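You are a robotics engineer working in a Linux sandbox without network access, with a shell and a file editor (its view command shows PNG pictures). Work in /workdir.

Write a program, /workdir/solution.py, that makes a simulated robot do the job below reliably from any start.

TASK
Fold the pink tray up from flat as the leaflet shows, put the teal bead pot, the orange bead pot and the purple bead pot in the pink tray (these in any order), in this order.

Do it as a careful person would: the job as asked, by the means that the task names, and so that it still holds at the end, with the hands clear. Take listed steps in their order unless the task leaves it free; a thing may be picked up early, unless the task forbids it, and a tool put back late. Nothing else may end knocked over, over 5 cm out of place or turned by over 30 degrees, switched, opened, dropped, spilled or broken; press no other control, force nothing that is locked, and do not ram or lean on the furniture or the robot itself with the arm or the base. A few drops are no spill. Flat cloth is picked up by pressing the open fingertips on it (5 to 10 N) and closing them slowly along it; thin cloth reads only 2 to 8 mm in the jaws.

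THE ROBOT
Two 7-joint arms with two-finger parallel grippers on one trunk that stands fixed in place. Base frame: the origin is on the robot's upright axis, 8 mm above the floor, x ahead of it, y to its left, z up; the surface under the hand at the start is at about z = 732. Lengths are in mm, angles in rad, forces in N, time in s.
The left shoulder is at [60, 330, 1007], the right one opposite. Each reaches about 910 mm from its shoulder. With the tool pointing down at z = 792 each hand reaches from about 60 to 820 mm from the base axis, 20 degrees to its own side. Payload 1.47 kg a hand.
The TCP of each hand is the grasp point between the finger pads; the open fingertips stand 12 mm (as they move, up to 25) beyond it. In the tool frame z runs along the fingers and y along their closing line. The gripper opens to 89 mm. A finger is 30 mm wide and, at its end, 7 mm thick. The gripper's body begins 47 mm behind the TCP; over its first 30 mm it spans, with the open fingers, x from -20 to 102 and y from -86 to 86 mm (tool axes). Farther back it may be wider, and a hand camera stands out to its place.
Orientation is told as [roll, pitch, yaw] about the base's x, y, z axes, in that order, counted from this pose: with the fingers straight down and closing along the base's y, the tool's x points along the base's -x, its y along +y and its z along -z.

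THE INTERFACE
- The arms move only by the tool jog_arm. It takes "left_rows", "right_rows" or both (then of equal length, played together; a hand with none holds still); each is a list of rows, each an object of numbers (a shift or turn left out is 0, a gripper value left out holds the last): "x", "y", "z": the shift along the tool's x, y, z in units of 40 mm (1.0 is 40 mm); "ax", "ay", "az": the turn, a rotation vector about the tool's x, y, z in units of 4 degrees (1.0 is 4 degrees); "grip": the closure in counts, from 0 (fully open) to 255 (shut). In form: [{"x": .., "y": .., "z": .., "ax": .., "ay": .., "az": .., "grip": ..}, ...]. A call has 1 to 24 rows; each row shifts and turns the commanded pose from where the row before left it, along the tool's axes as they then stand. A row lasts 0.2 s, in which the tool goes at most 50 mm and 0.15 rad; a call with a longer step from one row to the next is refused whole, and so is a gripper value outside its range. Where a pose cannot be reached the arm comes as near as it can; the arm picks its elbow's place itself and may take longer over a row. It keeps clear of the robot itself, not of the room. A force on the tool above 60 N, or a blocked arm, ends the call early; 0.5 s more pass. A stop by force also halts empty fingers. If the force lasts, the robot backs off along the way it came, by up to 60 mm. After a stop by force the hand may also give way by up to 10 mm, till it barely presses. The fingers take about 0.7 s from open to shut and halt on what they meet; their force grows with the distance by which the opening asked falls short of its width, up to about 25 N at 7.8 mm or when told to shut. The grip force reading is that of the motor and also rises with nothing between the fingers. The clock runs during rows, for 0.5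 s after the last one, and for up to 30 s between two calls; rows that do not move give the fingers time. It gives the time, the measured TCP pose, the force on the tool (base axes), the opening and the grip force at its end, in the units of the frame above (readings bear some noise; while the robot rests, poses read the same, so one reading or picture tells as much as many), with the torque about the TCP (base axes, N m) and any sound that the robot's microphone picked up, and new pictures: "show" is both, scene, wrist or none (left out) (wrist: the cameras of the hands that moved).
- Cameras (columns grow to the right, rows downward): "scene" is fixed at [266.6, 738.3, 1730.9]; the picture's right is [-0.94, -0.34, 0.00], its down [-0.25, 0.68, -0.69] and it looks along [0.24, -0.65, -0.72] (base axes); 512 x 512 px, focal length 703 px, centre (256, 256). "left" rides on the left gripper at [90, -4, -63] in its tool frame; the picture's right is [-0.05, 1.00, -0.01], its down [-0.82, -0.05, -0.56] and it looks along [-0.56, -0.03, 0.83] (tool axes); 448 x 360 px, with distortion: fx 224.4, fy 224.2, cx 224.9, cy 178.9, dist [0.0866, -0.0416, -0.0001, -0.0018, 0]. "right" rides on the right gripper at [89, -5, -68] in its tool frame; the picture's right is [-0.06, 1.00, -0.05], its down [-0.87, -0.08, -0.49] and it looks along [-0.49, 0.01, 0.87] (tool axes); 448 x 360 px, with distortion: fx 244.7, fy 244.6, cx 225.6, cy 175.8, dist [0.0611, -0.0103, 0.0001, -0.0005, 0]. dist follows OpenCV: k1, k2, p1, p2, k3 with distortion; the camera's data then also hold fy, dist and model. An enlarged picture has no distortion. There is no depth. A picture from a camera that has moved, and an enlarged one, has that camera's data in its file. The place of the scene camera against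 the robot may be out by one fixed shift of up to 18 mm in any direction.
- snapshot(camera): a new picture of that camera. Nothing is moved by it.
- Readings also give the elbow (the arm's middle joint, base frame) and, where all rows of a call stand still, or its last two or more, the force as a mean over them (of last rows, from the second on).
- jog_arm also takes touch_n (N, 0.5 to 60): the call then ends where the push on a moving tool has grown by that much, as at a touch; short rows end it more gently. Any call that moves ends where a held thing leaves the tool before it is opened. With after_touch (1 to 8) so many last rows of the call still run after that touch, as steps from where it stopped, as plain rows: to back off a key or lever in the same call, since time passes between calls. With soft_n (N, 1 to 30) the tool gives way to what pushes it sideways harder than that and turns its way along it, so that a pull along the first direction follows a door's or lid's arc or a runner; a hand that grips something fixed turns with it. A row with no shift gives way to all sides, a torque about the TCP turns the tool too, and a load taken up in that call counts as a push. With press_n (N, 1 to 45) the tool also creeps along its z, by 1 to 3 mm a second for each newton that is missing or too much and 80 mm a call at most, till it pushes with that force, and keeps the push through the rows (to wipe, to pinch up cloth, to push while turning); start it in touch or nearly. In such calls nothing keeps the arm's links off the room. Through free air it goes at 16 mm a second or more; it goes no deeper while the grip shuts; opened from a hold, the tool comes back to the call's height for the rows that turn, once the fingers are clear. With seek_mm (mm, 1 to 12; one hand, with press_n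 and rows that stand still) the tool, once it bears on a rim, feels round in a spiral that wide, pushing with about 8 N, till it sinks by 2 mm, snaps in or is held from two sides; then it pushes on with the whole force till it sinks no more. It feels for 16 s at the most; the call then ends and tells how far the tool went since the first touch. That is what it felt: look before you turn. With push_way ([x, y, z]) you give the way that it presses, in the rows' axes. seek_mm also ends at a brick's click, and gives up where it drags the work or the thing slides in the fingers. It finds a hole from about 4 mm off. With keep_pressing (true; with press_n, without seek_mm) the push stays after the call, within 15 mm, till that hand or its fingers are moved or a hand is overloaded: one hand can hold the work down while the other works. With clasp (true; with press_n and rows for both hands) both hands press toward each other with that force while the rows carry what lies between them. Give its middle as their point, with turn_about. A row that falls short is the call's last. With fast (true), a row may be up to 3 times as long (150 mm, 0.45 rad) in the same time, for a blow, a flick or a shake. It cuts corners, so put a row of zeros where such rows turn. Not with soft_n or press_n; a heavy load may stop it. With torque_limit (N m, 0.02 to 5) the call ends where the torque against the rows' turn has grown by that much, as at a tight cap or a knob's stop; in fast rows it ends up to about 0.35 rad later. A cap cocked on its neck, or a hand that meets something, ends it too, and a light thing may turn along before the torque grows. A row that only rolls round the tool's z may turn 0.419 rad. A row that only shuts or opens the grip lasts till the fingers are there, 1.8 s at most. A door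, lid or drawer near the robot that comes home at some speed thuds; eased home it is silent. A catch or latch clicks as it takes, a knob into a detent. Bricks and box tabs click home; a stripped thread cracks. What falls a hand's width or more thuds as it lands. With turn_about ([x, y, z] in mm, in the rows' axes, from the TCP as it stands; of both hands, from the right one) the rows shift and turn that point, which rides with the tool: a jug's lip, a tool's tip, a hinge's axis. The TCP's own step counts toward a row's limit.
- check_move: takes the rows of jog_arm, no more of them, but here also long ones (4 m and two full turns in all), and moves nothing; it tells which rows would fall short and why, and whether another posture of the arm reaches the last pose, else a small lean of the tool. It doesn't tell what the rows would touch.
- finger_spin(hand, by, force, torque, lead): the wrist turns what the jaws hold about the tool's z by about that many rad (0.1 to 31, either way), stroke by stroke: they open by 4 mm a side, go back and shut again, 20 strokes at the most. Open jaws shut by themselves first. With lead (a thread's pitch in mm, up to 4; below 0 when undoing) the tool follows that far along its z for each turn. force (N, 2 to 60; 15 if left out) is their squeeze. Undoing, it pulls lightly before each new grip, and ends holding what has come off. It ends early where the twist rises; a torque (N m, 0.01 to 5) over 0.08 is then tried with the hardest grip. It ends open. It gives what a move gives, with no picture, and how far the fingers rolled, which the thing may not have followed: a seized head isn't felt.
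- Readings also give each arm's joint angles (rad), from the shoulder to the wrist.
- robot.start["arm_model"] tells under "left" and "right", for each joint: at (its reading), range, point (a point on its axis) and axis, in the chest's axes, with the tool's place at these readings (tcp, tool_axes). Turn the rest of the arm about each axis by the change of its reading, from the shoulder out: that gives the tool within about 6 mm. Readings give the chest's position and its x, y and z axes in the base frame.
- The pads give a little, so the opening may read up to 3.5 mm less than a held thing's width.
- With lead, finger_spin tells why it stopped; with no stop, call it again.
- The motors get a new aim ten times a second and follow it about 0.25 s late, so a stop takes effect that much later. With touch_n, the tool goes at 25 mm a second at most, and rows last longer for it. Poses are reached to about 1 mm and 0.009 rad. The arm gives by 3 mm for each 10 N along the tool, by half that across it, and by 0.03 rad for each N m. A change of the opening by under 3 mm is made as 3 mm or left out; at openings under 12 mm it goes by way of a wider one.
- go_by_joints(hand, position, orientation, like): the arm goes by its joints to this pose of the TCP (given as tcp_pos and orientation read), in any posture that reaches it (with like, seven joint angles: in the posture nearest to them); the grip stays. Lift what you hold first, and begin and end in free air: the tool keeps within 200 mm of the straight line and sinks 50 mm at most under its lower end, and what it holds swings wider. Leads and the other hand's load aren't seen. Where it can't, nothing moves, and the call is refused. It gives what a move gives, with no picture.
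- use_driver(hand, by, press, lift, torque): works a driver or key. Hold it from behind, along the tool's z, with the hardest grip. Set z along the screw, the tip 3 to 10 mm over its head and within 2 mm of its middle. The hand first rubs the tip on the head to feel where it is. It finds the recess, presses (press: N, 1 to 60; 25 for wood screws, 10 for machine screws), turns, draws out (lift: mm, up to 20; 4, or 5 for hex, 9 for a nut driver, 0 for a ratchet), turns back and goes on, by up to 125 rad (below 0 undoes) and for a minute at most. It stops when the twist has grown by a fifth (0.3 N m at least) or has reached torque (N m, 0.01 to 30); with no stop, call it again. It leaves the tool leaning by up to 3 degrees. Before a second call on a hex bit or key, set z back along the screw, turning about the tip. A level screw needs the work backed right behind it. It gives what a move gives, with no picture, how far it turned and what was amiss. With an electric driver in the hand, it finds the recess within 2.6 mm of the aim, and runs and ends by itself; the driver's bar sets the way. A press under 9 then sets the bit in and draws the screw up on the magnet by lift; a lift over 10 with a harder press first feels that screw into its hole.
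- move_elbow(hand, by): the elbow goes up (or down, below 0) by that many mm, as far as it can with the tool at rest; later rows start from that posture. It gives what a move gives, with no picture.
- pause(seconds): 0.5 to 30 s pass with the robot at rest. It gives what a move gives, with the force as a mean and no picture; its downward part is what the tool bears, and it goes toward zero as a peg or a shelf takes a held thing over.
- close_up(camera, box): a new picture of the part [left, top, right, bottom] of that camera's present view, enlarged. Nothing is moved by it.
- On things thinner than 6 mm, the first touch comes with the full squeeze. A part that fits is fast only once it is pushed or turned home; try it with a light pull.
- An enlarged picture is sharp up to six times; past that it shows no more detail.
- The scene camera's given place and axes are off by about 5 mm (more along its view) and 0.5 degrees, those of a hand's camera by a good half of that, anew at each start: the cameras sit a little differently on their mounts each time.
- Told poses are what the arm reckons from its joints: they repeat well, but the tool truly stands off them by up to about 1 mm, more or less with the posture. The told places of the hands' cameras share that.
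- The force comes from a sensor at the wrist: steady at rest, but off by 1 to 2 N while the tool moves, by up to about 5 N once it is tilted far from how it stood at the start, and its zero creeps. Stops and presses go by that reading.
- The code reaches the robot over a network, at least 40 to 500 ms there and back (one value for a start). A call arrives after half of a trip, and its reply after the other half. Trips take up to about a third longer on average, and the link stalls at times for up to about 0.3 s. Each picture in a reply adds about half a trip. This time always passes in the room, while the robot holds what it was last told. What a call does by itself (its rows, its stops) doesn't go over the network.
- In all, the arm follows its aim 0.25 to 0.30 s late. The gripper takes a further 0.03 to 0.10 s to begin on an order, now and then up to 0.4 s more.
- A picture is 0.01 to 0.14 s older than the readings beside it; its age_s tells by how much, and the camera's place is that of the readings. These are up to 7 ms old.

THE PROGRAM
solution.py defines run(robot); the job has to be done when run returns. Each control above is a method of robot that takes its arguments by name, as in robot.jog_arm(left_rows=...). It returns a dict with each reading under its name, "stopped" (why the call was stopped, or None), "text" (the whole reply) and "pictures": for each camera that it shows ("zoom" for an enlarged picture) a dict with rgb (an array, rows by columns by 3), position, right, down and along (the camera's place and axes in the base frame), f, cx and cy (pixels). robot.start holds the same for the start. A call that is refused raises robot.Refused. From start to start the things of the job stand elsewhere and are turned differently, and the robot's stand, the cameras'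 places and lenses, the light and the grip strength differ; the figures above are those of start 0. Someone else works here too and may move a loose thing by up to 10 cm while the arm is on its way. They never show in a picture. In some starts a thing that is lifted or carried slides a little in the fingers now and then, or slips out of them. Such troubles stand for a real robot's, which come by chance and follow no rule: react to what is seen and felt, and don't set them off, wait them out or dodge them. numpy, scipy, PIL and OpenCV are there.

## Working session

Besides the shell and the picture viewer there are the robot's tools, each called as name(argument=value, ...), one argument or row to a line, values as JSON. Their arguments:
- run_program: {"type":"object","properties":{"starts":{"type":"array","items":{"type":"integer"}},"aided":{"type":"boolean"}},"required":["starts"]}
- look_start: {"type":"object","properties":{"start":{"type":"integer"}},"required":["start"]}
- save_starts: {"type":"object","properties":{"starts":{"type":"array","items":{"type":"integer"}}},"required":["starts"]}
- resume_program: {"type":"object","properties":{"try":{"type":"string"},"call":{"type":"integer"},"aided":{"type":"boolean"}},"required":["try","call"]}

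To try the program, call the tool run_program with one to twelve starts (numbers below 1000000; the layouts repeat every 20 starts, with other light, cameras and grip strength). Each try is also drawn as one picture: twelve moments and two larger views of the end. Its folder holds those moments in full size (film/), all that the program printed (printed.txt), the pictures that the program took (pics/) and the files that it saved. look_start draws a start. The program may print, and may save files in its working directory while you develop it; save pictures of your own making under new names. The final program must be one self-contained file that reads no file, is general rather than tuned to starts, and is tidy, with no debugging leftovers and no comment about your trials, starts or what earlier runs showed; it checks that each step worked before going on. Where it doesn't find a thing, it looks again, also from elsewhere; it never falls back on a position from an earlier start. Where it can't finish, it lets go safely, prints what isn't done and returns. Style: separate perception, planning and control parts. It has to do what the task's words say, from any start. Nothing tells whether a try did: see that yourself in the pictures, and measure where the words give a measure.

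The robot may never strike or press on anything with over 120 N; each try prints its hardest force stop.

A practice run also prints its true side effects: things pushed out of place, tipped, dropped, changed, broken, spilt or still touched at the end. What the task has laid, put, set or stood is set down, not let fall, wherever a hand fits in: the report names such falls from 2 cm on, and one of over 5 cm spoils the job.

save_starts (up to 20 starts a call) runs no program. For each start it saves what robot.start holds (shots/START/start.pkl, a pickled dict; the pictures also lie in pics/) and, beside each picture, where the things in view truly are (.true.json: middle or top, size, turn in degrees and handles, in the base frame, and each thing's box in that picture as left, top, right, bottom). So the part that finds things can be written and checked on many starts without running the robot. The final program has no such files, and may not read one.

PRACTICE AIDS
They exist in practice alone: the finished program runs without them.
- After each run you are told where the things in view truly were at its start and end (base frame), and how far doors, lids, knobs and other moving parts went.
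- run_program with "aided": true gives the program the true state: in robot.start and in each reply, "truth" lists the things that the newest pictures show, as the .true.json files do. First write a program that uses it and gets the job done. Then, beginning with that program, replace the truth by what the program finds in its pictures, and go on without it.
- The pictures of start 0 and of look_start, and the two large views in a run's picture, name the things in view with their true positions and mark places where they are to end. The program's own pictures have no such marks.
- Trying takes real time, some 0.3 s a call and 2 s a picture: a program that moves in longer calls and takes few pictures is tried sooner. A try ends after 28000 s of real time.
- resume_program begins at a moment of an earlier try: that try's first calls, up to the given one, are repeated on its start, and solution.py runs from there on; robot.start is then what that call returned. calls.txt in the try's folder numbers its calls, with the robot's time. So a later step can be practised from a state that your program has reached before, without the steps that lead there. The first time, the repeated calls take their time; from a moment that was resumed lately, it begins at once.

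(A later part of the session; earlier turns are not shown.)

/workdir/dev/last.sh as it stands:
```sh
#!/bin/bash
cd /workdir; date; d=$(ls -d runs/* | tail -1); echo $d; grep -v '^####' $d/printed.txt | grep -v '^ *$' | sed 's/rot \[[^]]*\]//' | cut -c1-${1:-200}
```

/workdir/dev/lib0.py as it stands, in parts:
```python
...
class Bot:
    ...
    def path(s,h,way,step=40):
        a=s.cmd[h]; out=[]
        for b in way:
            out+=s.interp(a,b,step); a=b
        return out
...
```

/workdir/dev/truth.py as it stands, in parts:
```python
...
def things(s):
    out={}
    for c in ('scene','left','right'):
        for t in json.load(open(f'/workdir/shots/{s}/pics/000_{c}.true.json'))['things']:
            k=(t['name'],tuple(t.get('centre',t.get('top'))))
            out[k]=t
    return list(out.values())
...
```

resume_program(
  try="016_start4",
  call=13,
  aided=true,
)

```text
start 4: the program ran to its end; ended at 78 s after 19 calls; force stops 0; side effects: none; picture: runs/017_start4/film.png
truly, at the start (base frame, mm): pink tray middle [485.0, 154.0, 743.0], turned -90.0 degrees; bead pot middle [376.0, -142.0, 773.0], turned -54.0 degrees; pink tray inside top [489.0, 154.0, 744.0], turned -90.0 degrees; bead pot middle [452.0, -140.0, 773.0], turned -89.0 degrees; bead pot middle [544.0, -145.0, 773.0], turned -119.0 degrees; pot board middle [456.0, -133.0, 748.0], turned -90.0 degrees; pink tray front wall middle [403.0, 154.0, 743.0], turned to -0.0 degrees (shut 90.0, open 0.0); pink tray left front ear middle [404.0, 273.0, 743.0], turned to -0.0 degrees (shut 90.0, open 0.0); pink tray left outer wall middle [484.0, 273.0, 743.0], turned to 0.0 degrees (shut 90.0, open 0.0); pink tray right front ear middle [405.0, 35.0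, 743.0], turned to -0.0 degrees (shut 90.0, open 0.0); pink tray back wall middle [566.0, 154.0, 743.0], turned to -0.0 degrees (shut 90.0, open 0.0); pink tray right outer wall middle [485.0, 35.0, 743.0], turned to 0.0 degrees (shut 90.0, open 0.0); pink tray left wall top middle [484.0, 298.0, 743.0], turned to -0.0 degrees (shut 90.0, open 0.0); pink tray right wall top middle [485.0, 10.0, 743.0], turned to -0.0 degrees (shut 90.0, open 0.0); pink tray left inner wall middle [484.0, 323.0, 743.0], turned to -0.0 degrees (shut 90.0, open 0.0); pink tray left back ear middle [564.0, 273.0, 743.0], turned to 0.0 degrees (shut 90.0, open 0.0)
truly, at the end (base frame, mm): pink tray middle [485.0, 154.0, 743.0], turned -90.0 degrees; bead pot middle [376.0, -142.0, 773.0], turned -54.0 degrees; pink tray inside top [489.0, 154.0, 744.0], turned -90.0 degrees; bead pot middle [452.0, -140.0, 773.0], turned -89.0 degrees; bead pot middle [544.0, -145.0, 773.0], turned -119.0 degrees; pink tray front wall middle [404.0, 154.0, 746.0], turned to 6.7 degrees (shut 90.0, open 0.0); pink tray left front ear middle [405.0, 273.0, 746.0], turned to 0.1 degrees (shut 90.0, open 0.0); pink tray left outer wall middle [485.0, 273.0, 744.0], turned to 0.4 degrees (shut 90.0, open 0.0); pink tray left wall top middle [485.0, 298.0, 744.0], turned to -0.0 degrees (shut 90.0, open 0.0); pink tray back wall middle [567.0, 154.0, 744.0], turned to 0.8 degrees (shut 90.0, open 0.0); gift tray leaflet middle [730.0, 208.0, 875.0], turned -94.0 degrees; pink tray right front ear middle [405.0, 35.0, 746.0], turned to 0.0 degrees (shut 90.0, open 0.0); pink tray left inner wall middle [485.0, 323.0, 744.0], turned to -0.0 degrees (shut 90.0, open 0.0); pink tray right back ear middle [565.0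, 35.0, 744.0], turned to -0.0 degrees (shut 90.0, open 0.0); pink tray right outer wall middle [485.0, 35.0, 744.0], turned to 0.4 degrees (shut 90.0, open 0.0); pink tray left back ear middle [565.0, 272.0, 744.0], turned to -0.0 degrees (shut 90.0, open 0.0)
truly, parts that move: pink tray front wall turns from 90 (shut) to 0 (open) degrees: -0 at the start, -0 to 28.7 on the way, 6.7 at the end; pink tray left front ear turns from 90 (shut) to 0 (open) degrees: -0 at the start, -0 to 0.1 on the way, 0.1 at the end; pink tray left outer wall turns from 90 (shut) to 0 (open) degrees: 0 at the start, 0 to 0.4 on the way, 0.4 at the end; pink tray right front ear turns from 90 (shut) to 0 (open) degrees: -0 at the start, -0 to -0 on the way, 0 at the end; pink tray back wall turns from 90 (shut) to 0 (open) degrees: -0 at the start, -0 to 3.9 on the way, 0.8 at the end; pink tray right outer wall turns from 90 (shut) to 0 (open) degrees: 0 at the start, 0 to 0.4 on the way, 0.4 at the end; pink tray left wall top turns from 90 (shut) to 0 (open) degrees: -0 at the start, -0 to -0 on the way, -0 at the end; pink tray right wall top turns from 90 (shut) to 0 (open) degrees: -0 at the start, -0 to -0 on the way, -0 at the end
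```

```bash
/workdir/dev/last.sh 600| grep -v '^left\|^right\|^chest'
```

```text
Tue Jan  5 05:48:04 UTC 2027
runs/017_start4
['stopped', 'text', 'time_s', 'left_tcp_pos', 'left_orientation', 'left_ft_force', 'left_torque', 'left_grip_width', 'left_finger_force', 'left_joint angles', 'left_elbow', 'right_tcp_pos', 'right_orientation', 'right_ft_force', 'right_torque', 'right_grip_width', 'right_finger_force', 'right_joint angles', 'right_elbow', 'chest position', 'chest axes', 'taken', 'truth', 'pictures', 'arm_model']
1  right t 27.2 pos [610.1 139.5 781.9] err [ 0.  -0.5  0.3]  F [-0.4 -0.1  0.4] w 0.0
2 down right t 30.0 pos [604.5 139.7 766.2] err [ 1.4 -0.3  0.6]  F [2.4 0.1 1.7] w 0.0
3 up right t 34.6 pos [594.4 139.6 821.1] err [ 0.13 -0.4  -0.25]  F [ 1.6 -1.1 -0.6] w 0.0
3  left t 34.6 pos [397.  190.1 762.3] err [-0.1 -0.1  0. ]  F [-3.1  0.7 11.7] w 71.4
    4  [481.0, 154.0, 763.0] -90.0 19 bw=4 fw=19
5 up right t 37.3 pos [583.1 140.2 847.4] err [0.84 0.2  0.3 ]  F [ 1.3  0.7 -0.3] w 0.0
5  left t 37.3 pos [397.  190.1 762.3] err [-0.1 -0.1  0. ]  F [-3.1  0.7 11.7] w 71.4
    6  [485.0, 154.0, 749.0] -90.0 5 bw=1 fw=5
7 up right t 39.9 pos [566.7 140.  870. ] err [ 0.73  0.   -0.37]  F [-0.2 -0.2  0.2] w 0.0
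7  left t 39.9 pos [397.  190.1 762.3] err [-0.1 -0.1  0. ]  F [-2.9  0.7 11.6] w 71.4
    8  [485.0, 154.0, 749.0] -90.0 5 bw=1 fw=5
9 up right t 42.6 pos [546.6 140.  889.6] err [ 0.73  0.   -0.87]  F [-0.2 -0.4 -0.2] w 0.0
9  left t 42.6 pos [397.  190.1 762.3] err [-0.1 -0.1  0. ]  F [-2.9  0.7 11.4] w 71.4
    10  [485.0, 154.0, 749.0] -90.0 5 bw=1 fw=5
    13 free [485.0, 154.0, 749.0] -90.0 5 bw=1 fw=5
    15 free5 [485.0, 154.0, 749.0] -90.0 5 bw=1 fw=5
stopped 16 stopped in row 3 (left hand): the held thing left the tool; the commanded pose is now the measured one
    17 off [485.0, 154.0, 743.0] -90.0 0 bw=1 fw=7
    19 free20 [485.0, 154.0, 743.0] -90.0 0 bw=1 fw=7
```

```bash
cd /workdir && ls && ls dev runs && cat dev/lib0.py && cat dev/e11.py && cat dev/last.sh
```

```text
dev
pics
runs
shots
solution.py
start0
dev:
e1.py
e10.py
e11.py
e2.py
e3.py
e4.py
e5.py
e6.py
e7.py
e8.py
e9.py
last.sh
lib0.py
m.png
mont.py
scenes0.png
scenes1.png
truth.py

runs:
002_start12
003_start4
004_start4
005_start4
006_start4
007_start4
008_start4
009_start4
010_start4
011_start4
012_start4
013_start4
014_start4
015_start4
016_start4
017_start4
import numpy as np, json, cv2
from scipy.spatial.transform import Rotation as Rot
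R0=np.diag([-1.,1,-1])
def rz(a): return Rot.from_euler('z',a,degrees=True).as_matrix()
def rv(ax,a): 
    ax=np.array(ax,float); return Rot.from_rotvec(ax/np.linalg.norm(ax)*np.radians(a)).as_matrix()
def down(yaw): return rz(yaw)@R0
A=lambda *a: np.array(a,float)
np.set_printoptions(precision=2,suppress=True,linewidth=200)
class Bot:
    def __init__(s,robot):
        s.r=robot; s.last=robot.start; s.cmd={h:s.meas(h) for h in ('left','right')}; s.n=0
        s.truth={}
        s.take(robot.start)
    def meas(s,h):
        return np.array(s.last[h+'_tcp_pos'],float), Rot.from_euler('xyz',s.last[h+'_orientation']).as_matrix()@R0
    def force(s,h): return np.array(s.last[h+'_ft_force'])
    def take(s,r):
        for t in r.get('truth') or []:
            t['t']=s.n
            s.truth[t['name'].replace('pink tray ','')]=t
    def rows(s,h,poses):
        p,R=s.cmd[h]; out=[]
        for q in poses:
            d=R.T@(q[0]-p)/40; w=np.degrees(Rot.from_matrix(R.T@q[1]).as_rotvec())/4
            row=dict(x=d[0],y=d[1],z=d[2],ax=w[0],ay=w[1],az=w[2])
            row={k:float(v) for k,v in row.items()}
            if len(q)>2 and q[2] is not None: row['grip']=int(q[2])
            out.append(row); p,R=q[0],q[1]
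        return out
    def interp(s,a,b,step,ang=0.13,n=None):
        w=Rot.from_matrix(a[1].T@b[1]).as_rotvec()
        if n is None: n=max(1,int(np.ceil(max(np.linalg.norm(b[0]-a[0])/step,np.linalg.norm(w)/ang))))
        g=b[2] if len(b)>2 else None
        return [(a[0]+(b[0]-a[0])*k/n,a[1]@Rot.from_rotvec(w*k/n).as_matrix(),g) for k in range(1,n+1)]
    def path(s,h,way,step=40):
        a=s.cmd[h]; out=[]
        for b in way:
            out+=s.interp(a,b,step); a=b
        return out
    def play(s,paths,show=None,**kw):
        n=max(len(p) for p in paths.values())
        paths={h:list(p)+[p[-1]]*(n-len(p)) for h,p in paths.items()}
        for i in range(0,n,24):
            args={h+'_rows':s.rows(h,p[i:i+24]) for h,p in paths.items()}
            if show and i+24>=n: args['show']=show
            r=s.r.jog_arm(**args,**kw); s.last=r; s.n+=1
            if 'show' in args: s.take(r)
            for h,p in paths.items(): s.cmd[h]=p[i:i+24][-1][:2]
            if 'sound' in r['text'] or 'click' in r['text']: print('SOUND',[l for l in r['text'].split('\n') if 'sound' in l or 'click' in l])
            if r['stopped']:
                print('stopped',s.n,r['stopped'])
                for h in paths: s.cmd[h]=s.meas(h)
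                break
        return r
    def go(s,h,way,step=40,**kw):
        return s.play({h:s.path(h,way,step)},**kw)
    def turn(s,h,p,y0,y1,g=None):
        n=int(abs(y1-y0)/8)+1; p0=s.cmd[h][0]
        return [(p0+(p-p0)*k/n,down(y0+(y1-y0)*k/n),g) for k in range(1,n+1)]
    def grip(s,h,g):
        return s.play({h:[(*s.cmd[h],g)]})
    def snap(s,c):
        r=s.r.snapshot(camera=c); s.n+=1; s.take(r); return r['pictures'][c]
    def zoom(s,c,box):
        r=s.r.close_up(camera=c,box=[int(b) for b in box]); s.n+=1; s.take(r); return r['pictures']['zoom']
    def zoom_at(s,p,half):
        c=s.scene
        d=np.array(p)-c['position']; z=d@c['along']; u=c['cx']+c['f']*(d@c['right'])/z; v=c['cy']+c['f']*(d@c['down'])/z; k=half*c['f']/z
        u=np.clip(u,k,512-k); v=np.clip(v,k,512-k)
        return s.zoom('scene',[u-k,v-k,u+k,v+k])
    def rep(s,h,tag=''):
        p,R=s.meas(h)
        print(s.n,tag,h,'t',s.last['time_s'],'pos',p,'err',p-s.cmd[h][0],'rot',np.degrees(Rot.from_matrix(R@s.cmd[h][1].T).as_rotvec()),'F',s.force(h),'w',s.last[h+'_grip_width'])
    def angles(s,tag=''):
        ab=lambda k:''.join(w[0] for w in k.split())
        t=s.truth.get('pink tray',{})
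        print('   ',s.n,tag,t.get('centre'),t.get('yaw'),t.get('tilt'),' '.join(f"{ab(k)}={v['now']:.0f}" for k,v in sorted(s.truth.items()) if 'now' in v and v['t']>=s.n and abs(v['now'])>0.4))
class Kin:
    def __init__(s,start,h):
        m=start['arm_model'][h]; s.h=h
        s.at=np.array(m['at']); s.rng=np.array(m['range']); s.pt=np.array(m['point']); s.ax=np.array(m['axis']); s.ax/=np.linalg.norm(s.ax,axis=1)[:,None]
        s.tcp=np.array(m['tcp']); s.T=Rot.from_matrix(np.array(m['tool_axes']).T).as_matrix(); s.chest=np.array(start['chest position'])
        s.sh=s.pt[0]+s.chest
    def fk(s,q):
        R=np.eye(3); t=s.chest.copy(); P=[];X=[]
        Rs=Rot.from_rotvec(s.ax*(np.array(q)-s.at)[:,None]).as_matrix()
        for i in range(7):
            P.append(R@s.pt[i]+t); X.append(R@s.ax[i])
            t=t+R@(s.pt[i]-Rs[i]@s.pt[i]); R=R@Rs[i]
        return R@s.tcp+t,R@s.T,np.array(P),np.array(X)
    def ik(s,p,R,q3=0.):
        az=np.arctan2(*(p-s.sh)[1::-1]); sg=1 if s.h=='right' else -1
        cam=np.arctan2(R[1,0],R[0,0])
        q=np.array([sg*az-q3,0.2,q3,2.1,0,0.9,-sg*((cam-az+np.pi)%(2*np.pi)-np.pi)])
        for it in range(100):
            pp,RR,P,X=s.fk(q)
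            e=np.r_[(p-pp)/300,Rot.from_matrix(R@RR.T).as_rotvec()]
            if np.linalg.norm(e)<1e-4: break
            J=np.r_[np.cross(X,pp-P).T/300,X.T]; J[:,2]=0
            dq=J.T@np.linalg.solve(J@J.T+1e-3*np.eye(6),e)
            q+=dq*min(1,0.3/np.abs(dq).max())
        return q,np.linalg.norm(e)
def _joints(s,h,p,R,q3=0.):
    q,e=Kin(s.r.start if 'arm_model' in s.r.start else MODEL,h).ik(p,R,q3)
    r=s.r.go_by_joints(hand=h,position=[float(x) for x in p],orientation=[float(x) for x in Rot.from_matrix(R@R0).as_euler('xyz')],like=[float(x) for x in q])
    s.last=r; s.n+=1; s.cmd[h]=(p,R)
    print('joints',h,q,round(e,4),r[h+'_joint angles'],r['stopped'])
Bot.joints=_joints
def tiplen(w): return float(np.interp(w,[0,18.6,44,68,89],[25.0,25.3,23.9,19.7,12.5]))
def counts(w): return int(round(255*(1-w/88.9)))
def pose_pt(R,local,world): return (np.array(world,float)-R@np.array(local,float),R)
def _sync(s,h):
    s.cmd[h]=s.meas(h)
Bot.sync=_sync
def run(robot):
    b=Bot(robot); print(list(robot.start.keys()))
    Z=742; C=A(484.6,154,0)
    hx=C[0]-58.5
    R=down(0); loc=A(15,0,24.6); Y=140; L=163
    b.go('right',[pose_pt(R,loc,[hx+L+6,Y,Z+60]),pose_pt(R,loc,[hx+L+6,Y,Z+15])]); b.rep('right')
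    b.go('right',[pose_pt(R,loc,[hx+L+5,Y,Z+2]),pose_pt(R,loc,[hx+L+3,Y,Z-1]),pose_pt(R,loc,[hx+L-1,Y,Z-1])],step=3); b.rep('right','down')
    arc=lambda a: pose_pt(R,loc,[hx+L*np.cos(np.radians(a)),Y,Z-1+L*np.sin(np.radians(a))])
    b.cmd['right']=arc(0)
    for seq in ((0,0,0,0.3,0.6,1.2,2,3,4,5,6,8,10,12,14,16,18,20),(22,24,26,28,30),(32,34,36,38,40),(42,44,46,48,50)):
        if seq[0]<30: r=b.go('right',[arc(a) for a in seq],step=14,press_n=4,push_way=[1,0,0])
        else: r=b.go('right',[arc(a) for a in seq],step=14)
        b.rep('right','up'); b.rep('left')
        b.snap('right'); b.angles()
        if b.truth['front wall']['now']<2: print(' '*2500); return
    b.snap('scene')
    b.sync('right')
    b.go('right',[pose_pt(R,loc,[hx+L+10,Y,Z+120])],step=5); b.snap('right'); b.angles('free')
    robot.pause(seconds=5); b.n+=1
    b.snap('right'); b.angles('free5')
    b.go('left',[(A(390,190,850),down(0))],step=10)
    b.snap('right'); b.angles('off')
    robot.pause(seconds=20); b.n+=1
    b.snap('right'); b.angles('free20')
    print(' '*2500)
#!/bin/bash
cd /workdir; date; d=$(ls -d runs/* | tail -1); echo $d; grep -v '^####' $d/printed.txt | grep -v '^ *$' | sed 's/rot \[[^]]*\]//' | cut -c1-${1:-200}
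```

View /workdir/start0/pics/000_scene.png

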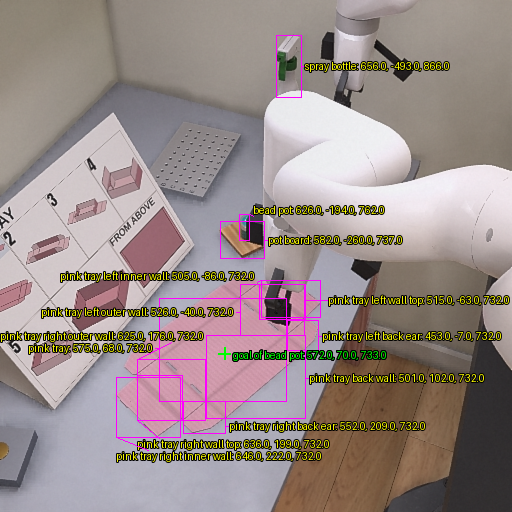

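```bash
cd /workdir && cat dev/truth.py dev/mont.py && python3 -c "
import sys; sys.path.insert(0,'dev')
from truth import things
import json
t=things(4)
for k,v in t.items(): print(k,{a:b for a,b in v.items() if a not in ('name','box')})
"; cat dev/e10.py
```

```text
import json,glob,pickle
def things(s):
    out={}
    for c in ('scene','left','right'):
        for t in json.load(open(f'/workdir/shots/{s}/pics/000_{c}.true.json'))['things']:
            k=(t['name'],tuple(t.get('centre',t.get('top'))))
            out[k]=t
    return list(out.values())
if __name__=='__main__':
  for s in range(20):
    d=pickle.load(open(f'shots/{s}/start.pkl','rb'))
    print('==',s,d['left_tcp_pos'],d['left_orientation'],d['right_tcp_pos'],d['right_orientation'],d['pictures']['scene']['position'],d['pictures']['scene']['f'])
    for t in things(s):
        if 'moves' in t: continue
        print('   ',t['name'],t.get('centre',t.get('top')),t['size'],t['yaw'],t.get('tilt'),t.get('foot_top_z'))
import sys
from PIL import Image, ImageDraw
def mont(fs,out,cols=3,size=None):
    ims=[Image.open(f).convert('RGB') for f in fs]
    if size: ims=[i.resize((size,int(i.size[1]*size/i.size[0])),Image.LANCZOS) for i in ims]
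    w=max(i.size[0] for i in ims);h=max(i.size[1] for i in ims)
    rows=(len(ims)+cols-1)//cols
    W=Image.new('RGB',(cols*w,rows*h))
    d=ImageDraw.Draw(W)
    for k,i in enumerate(ims):
        W.paste(i,((k%cols)*w,(k//cols)*h))
        d.text(((k%cols)*w+3,(k//cols)*h+3),fs[k].split('/')[-1],fill=(255,255,0))
    W.save(out)
if __name__=='__main__':
    mont(sys.argv[4:],sys.argv[1],int(sys.argv[2]),int(sys.argv[3]) or None)
def run(robot):
    b=Bot(robot); b.scene=robot.start['pictures']['scene']
    Z=742; C=A(484.6,154,0)
    b.joints('left',A(395,190,850),down(0))
    b.joints('right',A(560,60,900),down(0))
    b.play({'right':[(*b.cmd['right'],255)],'left':[(*b.cmd['left'],counts(70))]})
    b.go('left',[(A(397,190,770),down(0))])
    b.go('left',[(A(397,190,763),down(0)),(A(396,190.5,757),down(0))],step=3); b.rep('left')
    hx=C[0]-58.5
    R=down(0); loc=A(15,0,24.6); Y=140; L=163
    b.go('right',[pose_pt(R,loc,[hx+L+6,Y,Z+60]),pose_pt(R,loc,[hx+L+6,Y,Z+15])]); b.rep('right')
    b.go('right',[pose_pt(R,loc,[hx+L+5,Y,Z+2]),pose_pt(R,loc,[hx+L+3,Y,Z-1]),pose_pt(R,loc,[hx+L-1,Y,Z-1])],step=3); b.rep('right','down')
    arc=lambda a: pose_pt(R,loc,[hx+L*np.cos(np.radians(a)),Y,Z-1+L*np.sin(np.radians(a))])
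    b.cmd['right']=arc(0)
    for seq in ((0,0,0,0,0.3,0.6,1.2,2,3,4,5),(6,7,8,9,10),(12,14,16,18,20),(22,24,26,28,30),(32,34,36,38,40),(42,44,46,48,50)):
        r=b.go('right',[arc(a) for a in seq],step=14,press_n=3.5,push_way=[1,0,0]); b.rep('right','up'); b.rep('left')
        b.snap('right'); b.angles()
        if b.truth['front wall']['now']<2: print(' '*2500); return
    b.snap('scene')
    b.sync('right')
    b.go('right',[pose_pt(R,loc,[hx+L+10,Y,Z+120])],step=5); b.snap('right'); b.angles('free')
    robot.pause(seconds=5); b.n+=1
    b.snap('right'); b.angles('free5')
    b.go('left',[(A(390,190,850),down(0))],step=10)
    b.snap('right'); b.angles('off')
    robot.pause(seconds=20); b.n+=1
    b.snap('right'); b.angles('free20')
    print(' '*2500)Traceback (most recent call last):
  File "<string>", line 6, in <module>
    for k,v in t.items(): print(k,{a:b for a,b in v.items() if a not in ('name','box')})
               ^^^^^^^
AttributeError: 'list' object has no attribute 'items'
```

View /workdir/dev/scenes0.png

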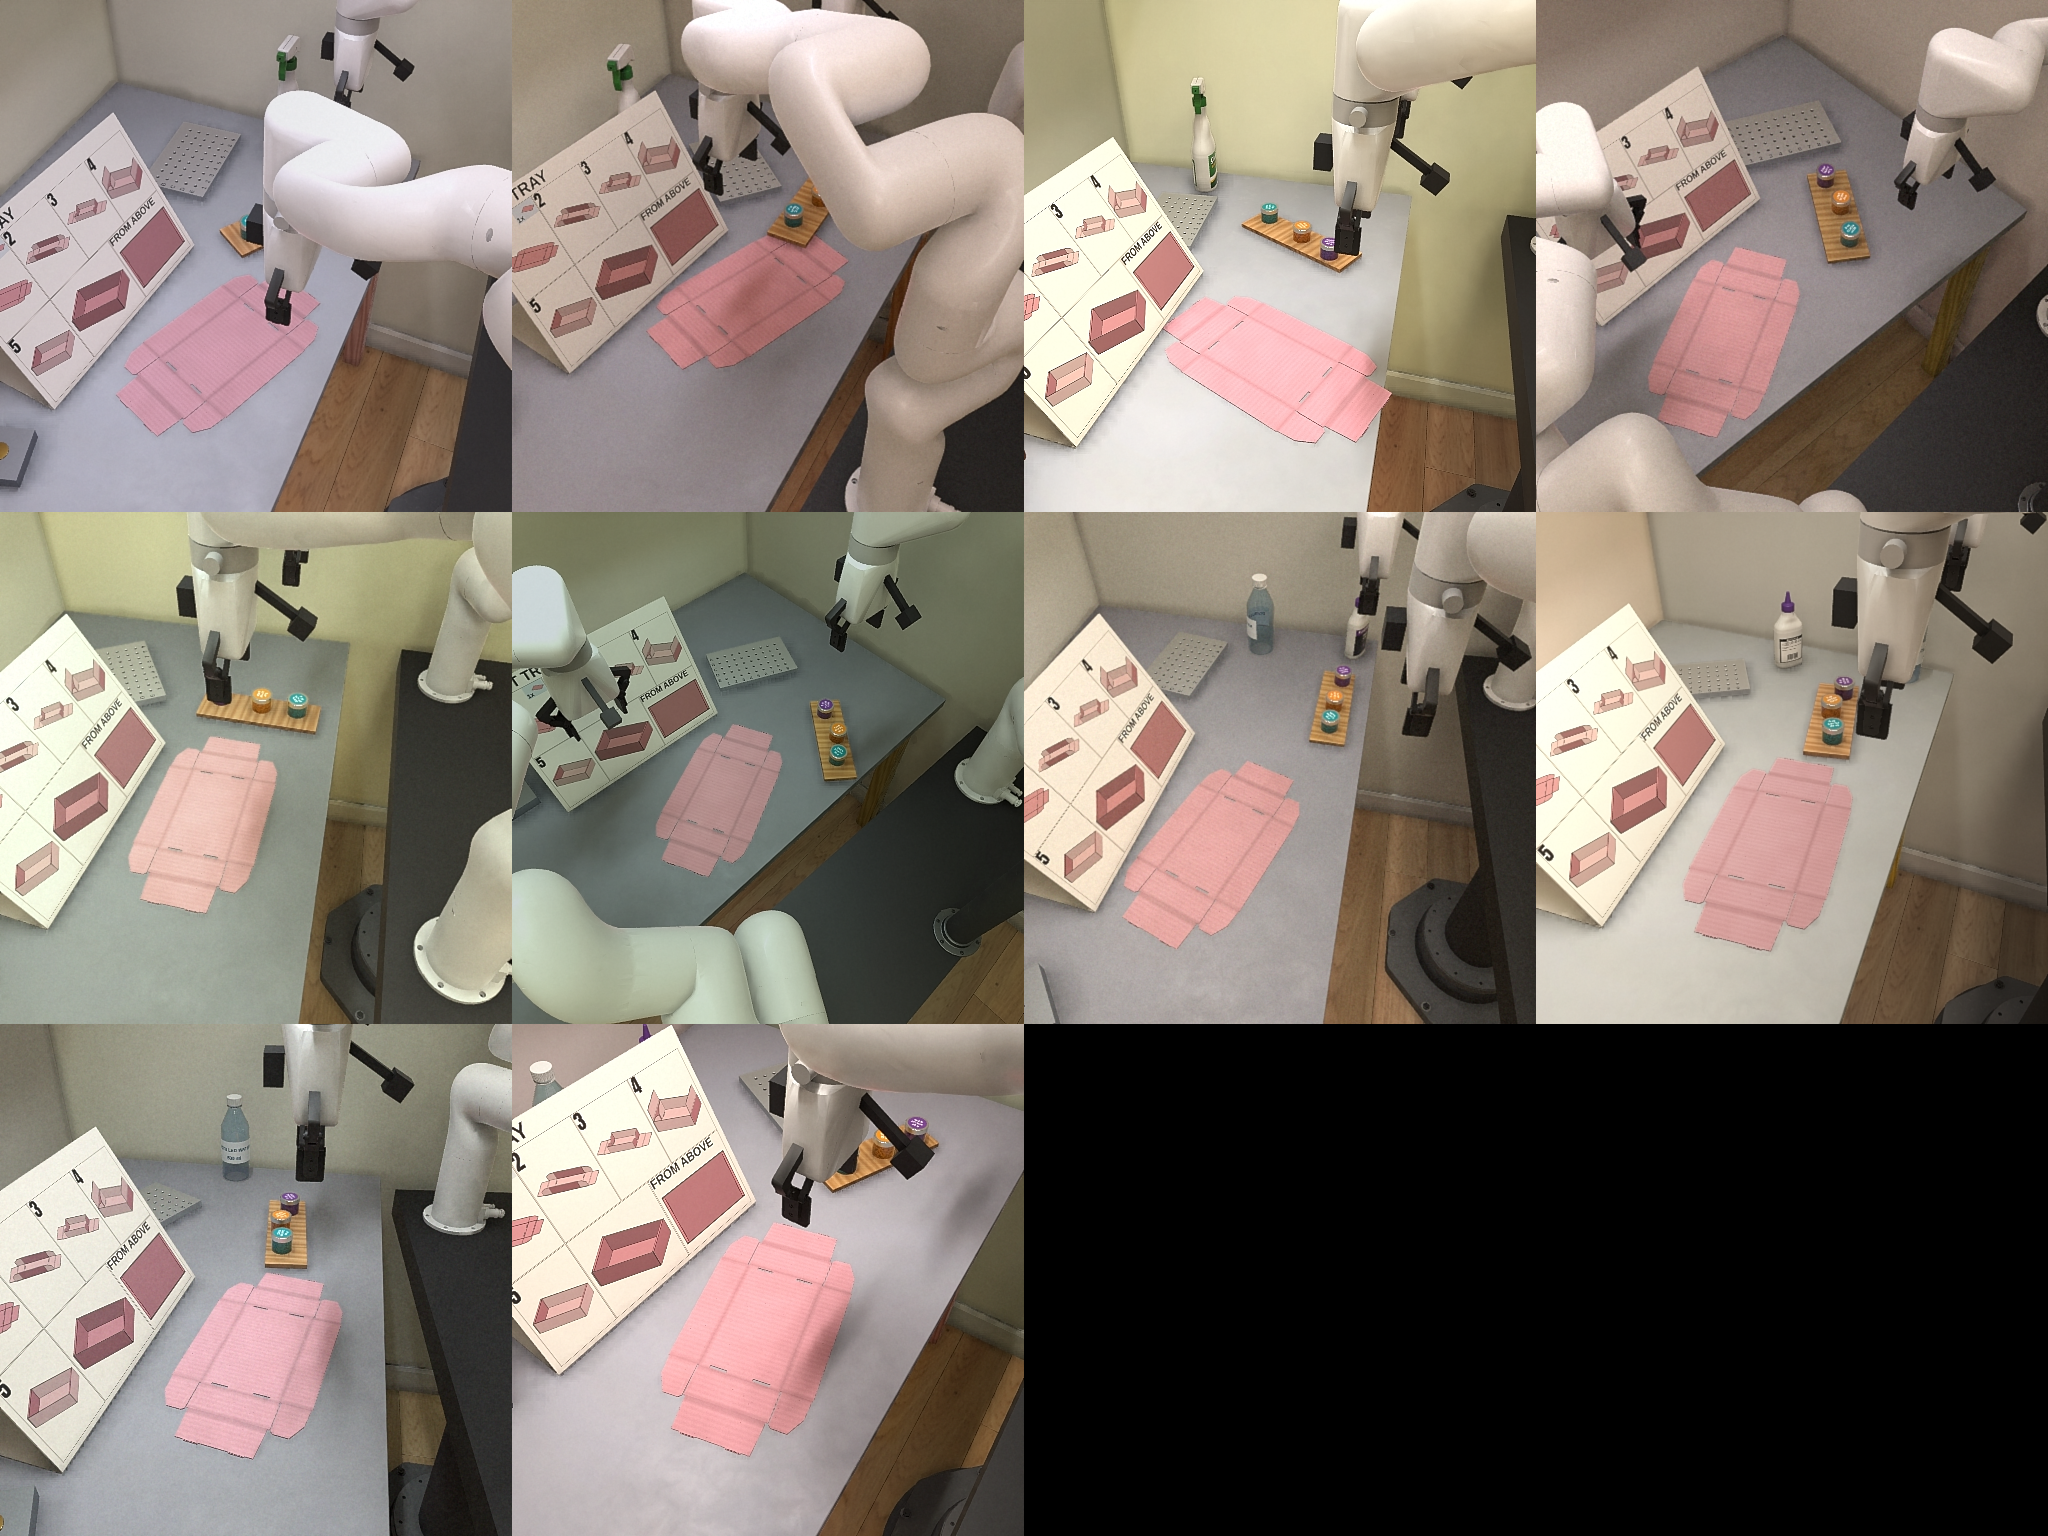

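View /workdir/dev/scenes1.png

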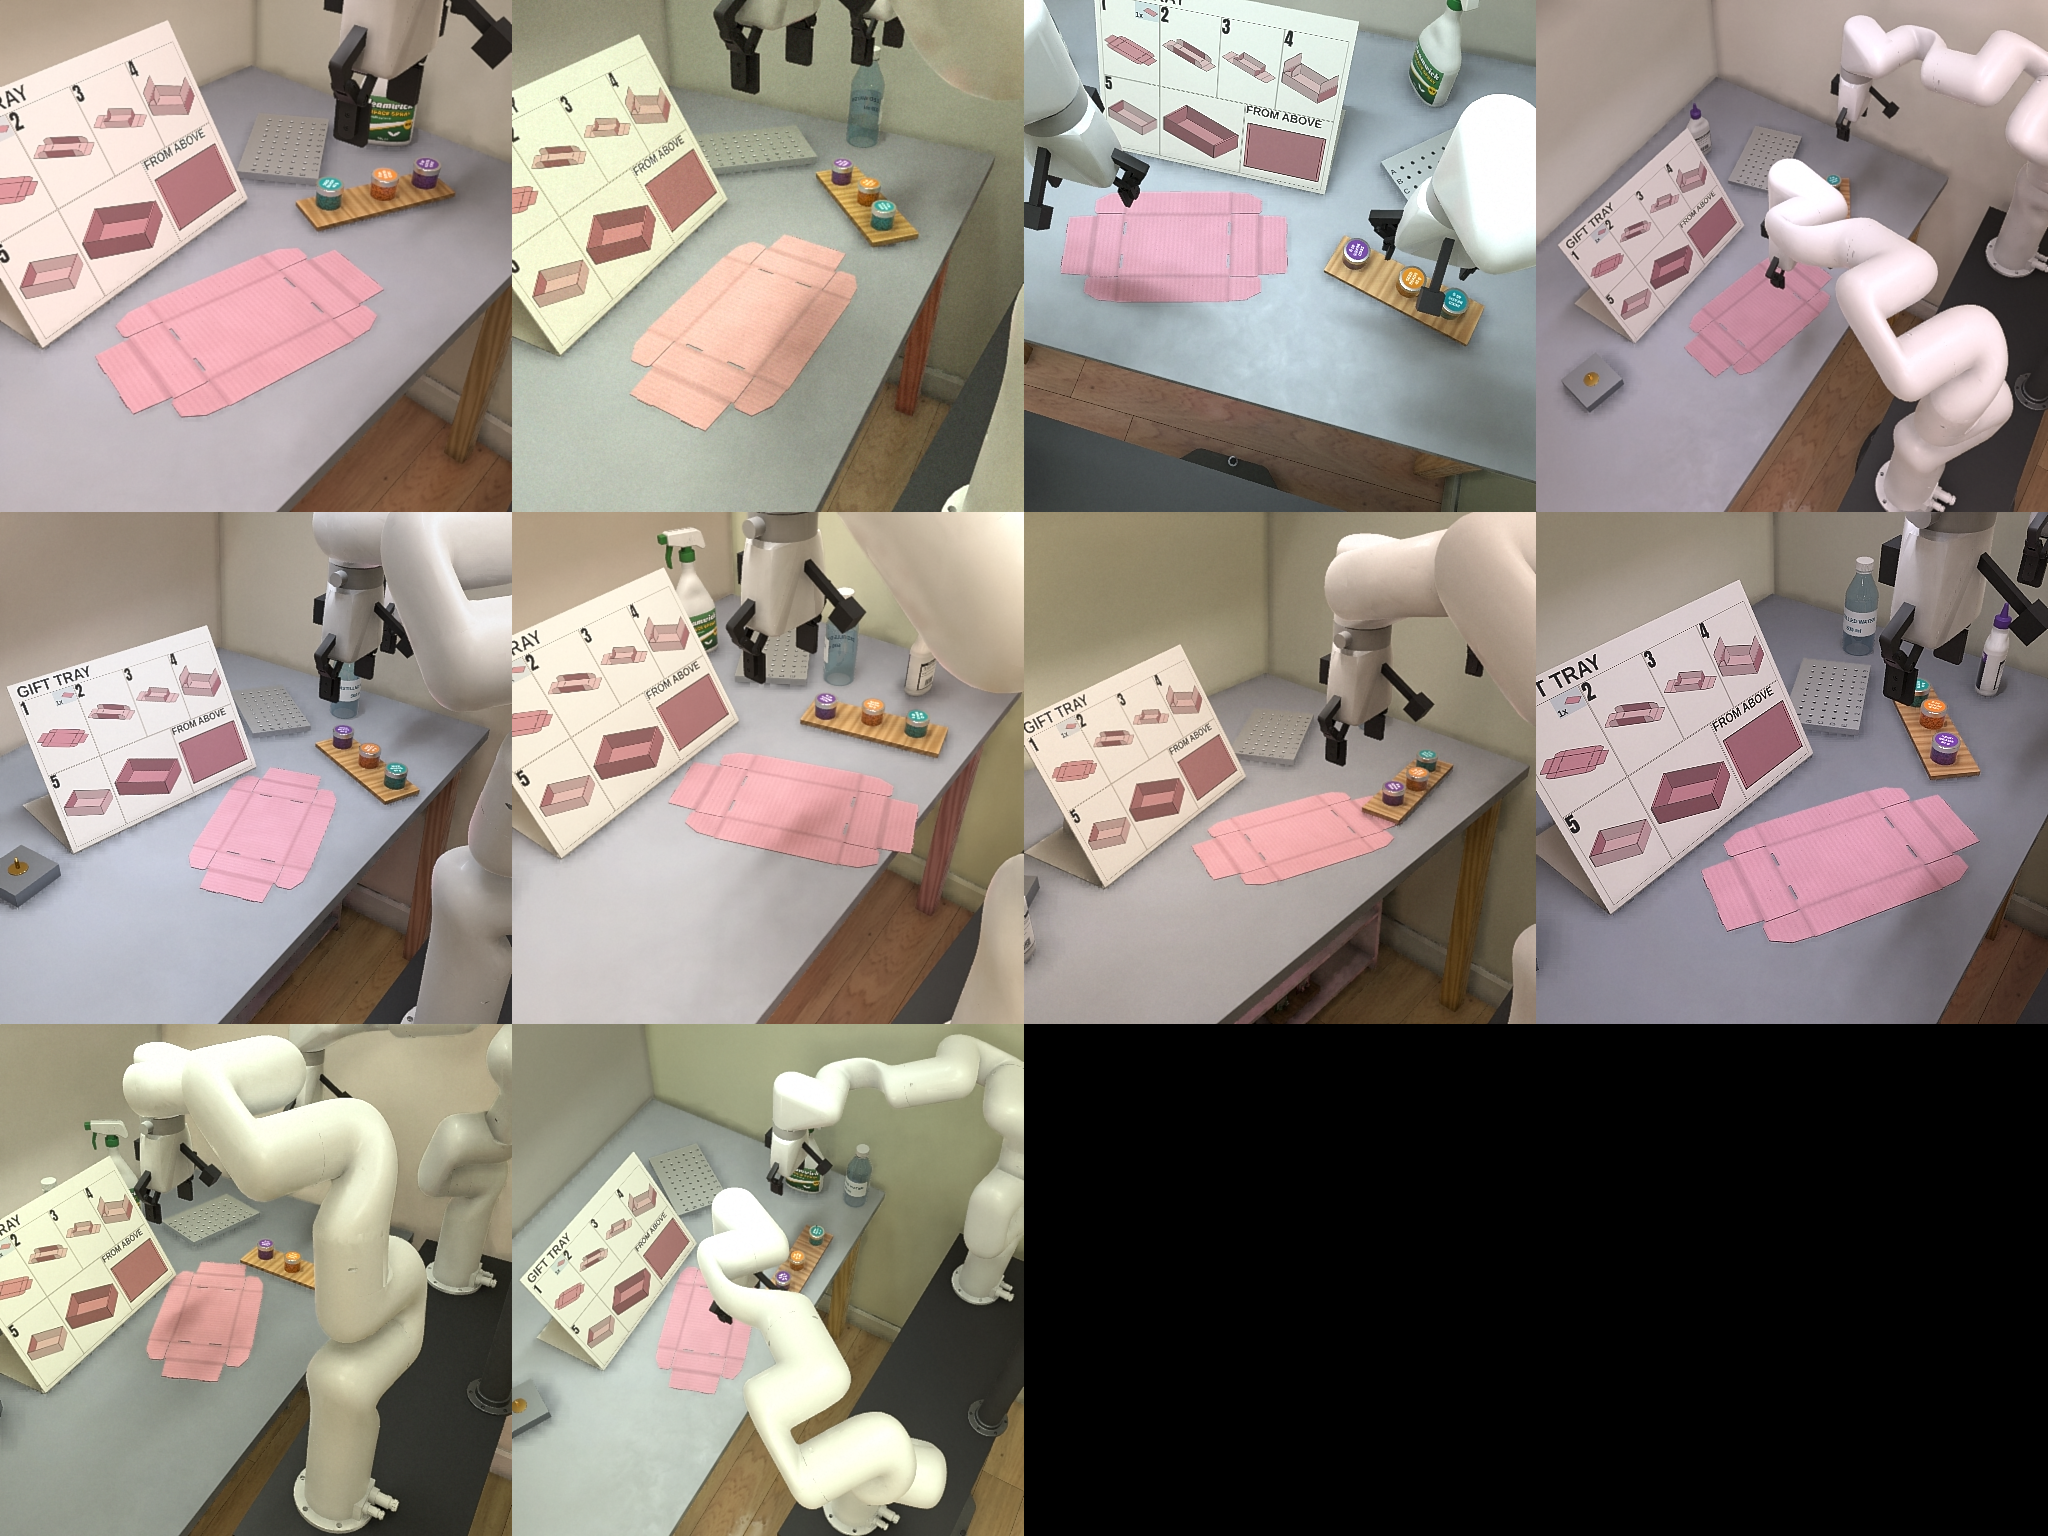

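```bash
cd /workdir && cat > dev/top.py <<'EOF'
import sys,pickle,numpy as np,cv2
sys.path.insert(0,'dev')
from truth import things
def ortho(c,z,x0=100,x1=900,y0=-550,y1=550,s=2.2):
    X,Y=np.meshgrid(np.arange(x1,x0,-s),np.arange(y1,y0,-s),indexing='ij')
    d=np.stack([X,Y,np.full_like(X,z)],-1)-np.array(c['position'])
    zz=d@np.array(c['along']); u=c['cx']+c['f']*(d@np.array(c['right']))/zz; v=c['cy']+c['f']*(d@np.array(c['down']))/zz
    return cv2.remap(np.array(c['rgb'],np.uint8),u.astype('f'),v.astype('f'),cv2.INTER_LINEAR)
ims=[]
for s in range(20):
    d=pickle.load(open(f'shots/{s}/start.pkl','rb'))
    T=things(s); tr=[t for t in T if t['name']=='pink tray'][0]
    im=ortho(d['pictures']['scene'],tr['centre'][2]).copy()
    px=lambda p:(int((550-p[1])/2.2),int((900-p[0])/2.2))
    for t in T:
        if 'moves' in t or 'size' not in t: continue
        c=np.array(t.get('centre',t.get('top'))[:2]); a=np.radians(t['yaw']); R=np.array([[np.cos(a),-np.sin(a)],[np.sin(a),np.cos(a)]])
        P=[px(c+R@(np.array(k)*t['size'][:2]/2)) for k in ((1,1),(1,-1),(-1,-1),(-1,1))]
        cv2.polylines(im,[np.array(P)],True,(255,255,0),1)
    for y in(330,-330): cv2.circle(im,px((105,y)),4,(255,0,0),-1)
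    cv2.putText(im,str(s),(5,20),0,0.7,(0,255,0),2)
    ims.append(im)
W=np.vstack([np.hstack(ims[i:i+4]) for i in range(0,20,4)])
cv2.imwrite('dev/m.png',W[...,::-1])
EOF
python3 dev/top.py; python3 -c "
import pickle,numpy as np
d=pickle.load(open('/workdir/shots/4/start.pkl','rb'))
for h in ('left','right'):
  for k,v in d['arm_model'][h].items(): print(h,k,np.round(v,3).tolist())
"
```

```text
left at [0.893, -0.262, -0.411, 2.024, -0.106, 1.36, -2.625]
left range [[-3.054, 3.054], [-2.025, 2.059], [-3.054, 3.054], [-0.052, 3.159], [-3.054, 3.054], [-1.658, 3.107], [-3.054, 3.054]]
left point [[60.0, 330.0, 0.0], [60.0, 330.0, 0.0], [12.4, 389.1, 283.0], [57.9, 366.0, 295.5], [367.2, 199.7, 299.1], [367.2, 199.7, 299.1], [433.2, 162.2, 202.1]]
left axis [[0.0, 0.0, -1.0], [0.779, 0.627, 0.0], [0.162, -0.202, -0.966], [0.472, 0.875, -0.103], [-0.85, 0.483, 0.209], [0.494, 0.869, 0.0], [0.0, -0.0, 1.0]]Traceback (most recent call last):
  File "<string>", line 5, in <module>
    for k,v in d['arm_model'][h].items(): print(h,k,np.round(v,3).tolist())
                                                    ~~~~~~~~^^^^^
    return _wrapfunc(a, 'round', decimals=decimals, out=out)
    return _wrapit(obj, method, *args, **kwds)
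    result = getattr(arr, method)(*args, **kwds)
numpy._core._exceptions._UFuncOutputCastingError: Cannot cast ufunc 'multiply' output from dtype('float64') to dtype('bool') with casting rule 'same_kind'
```

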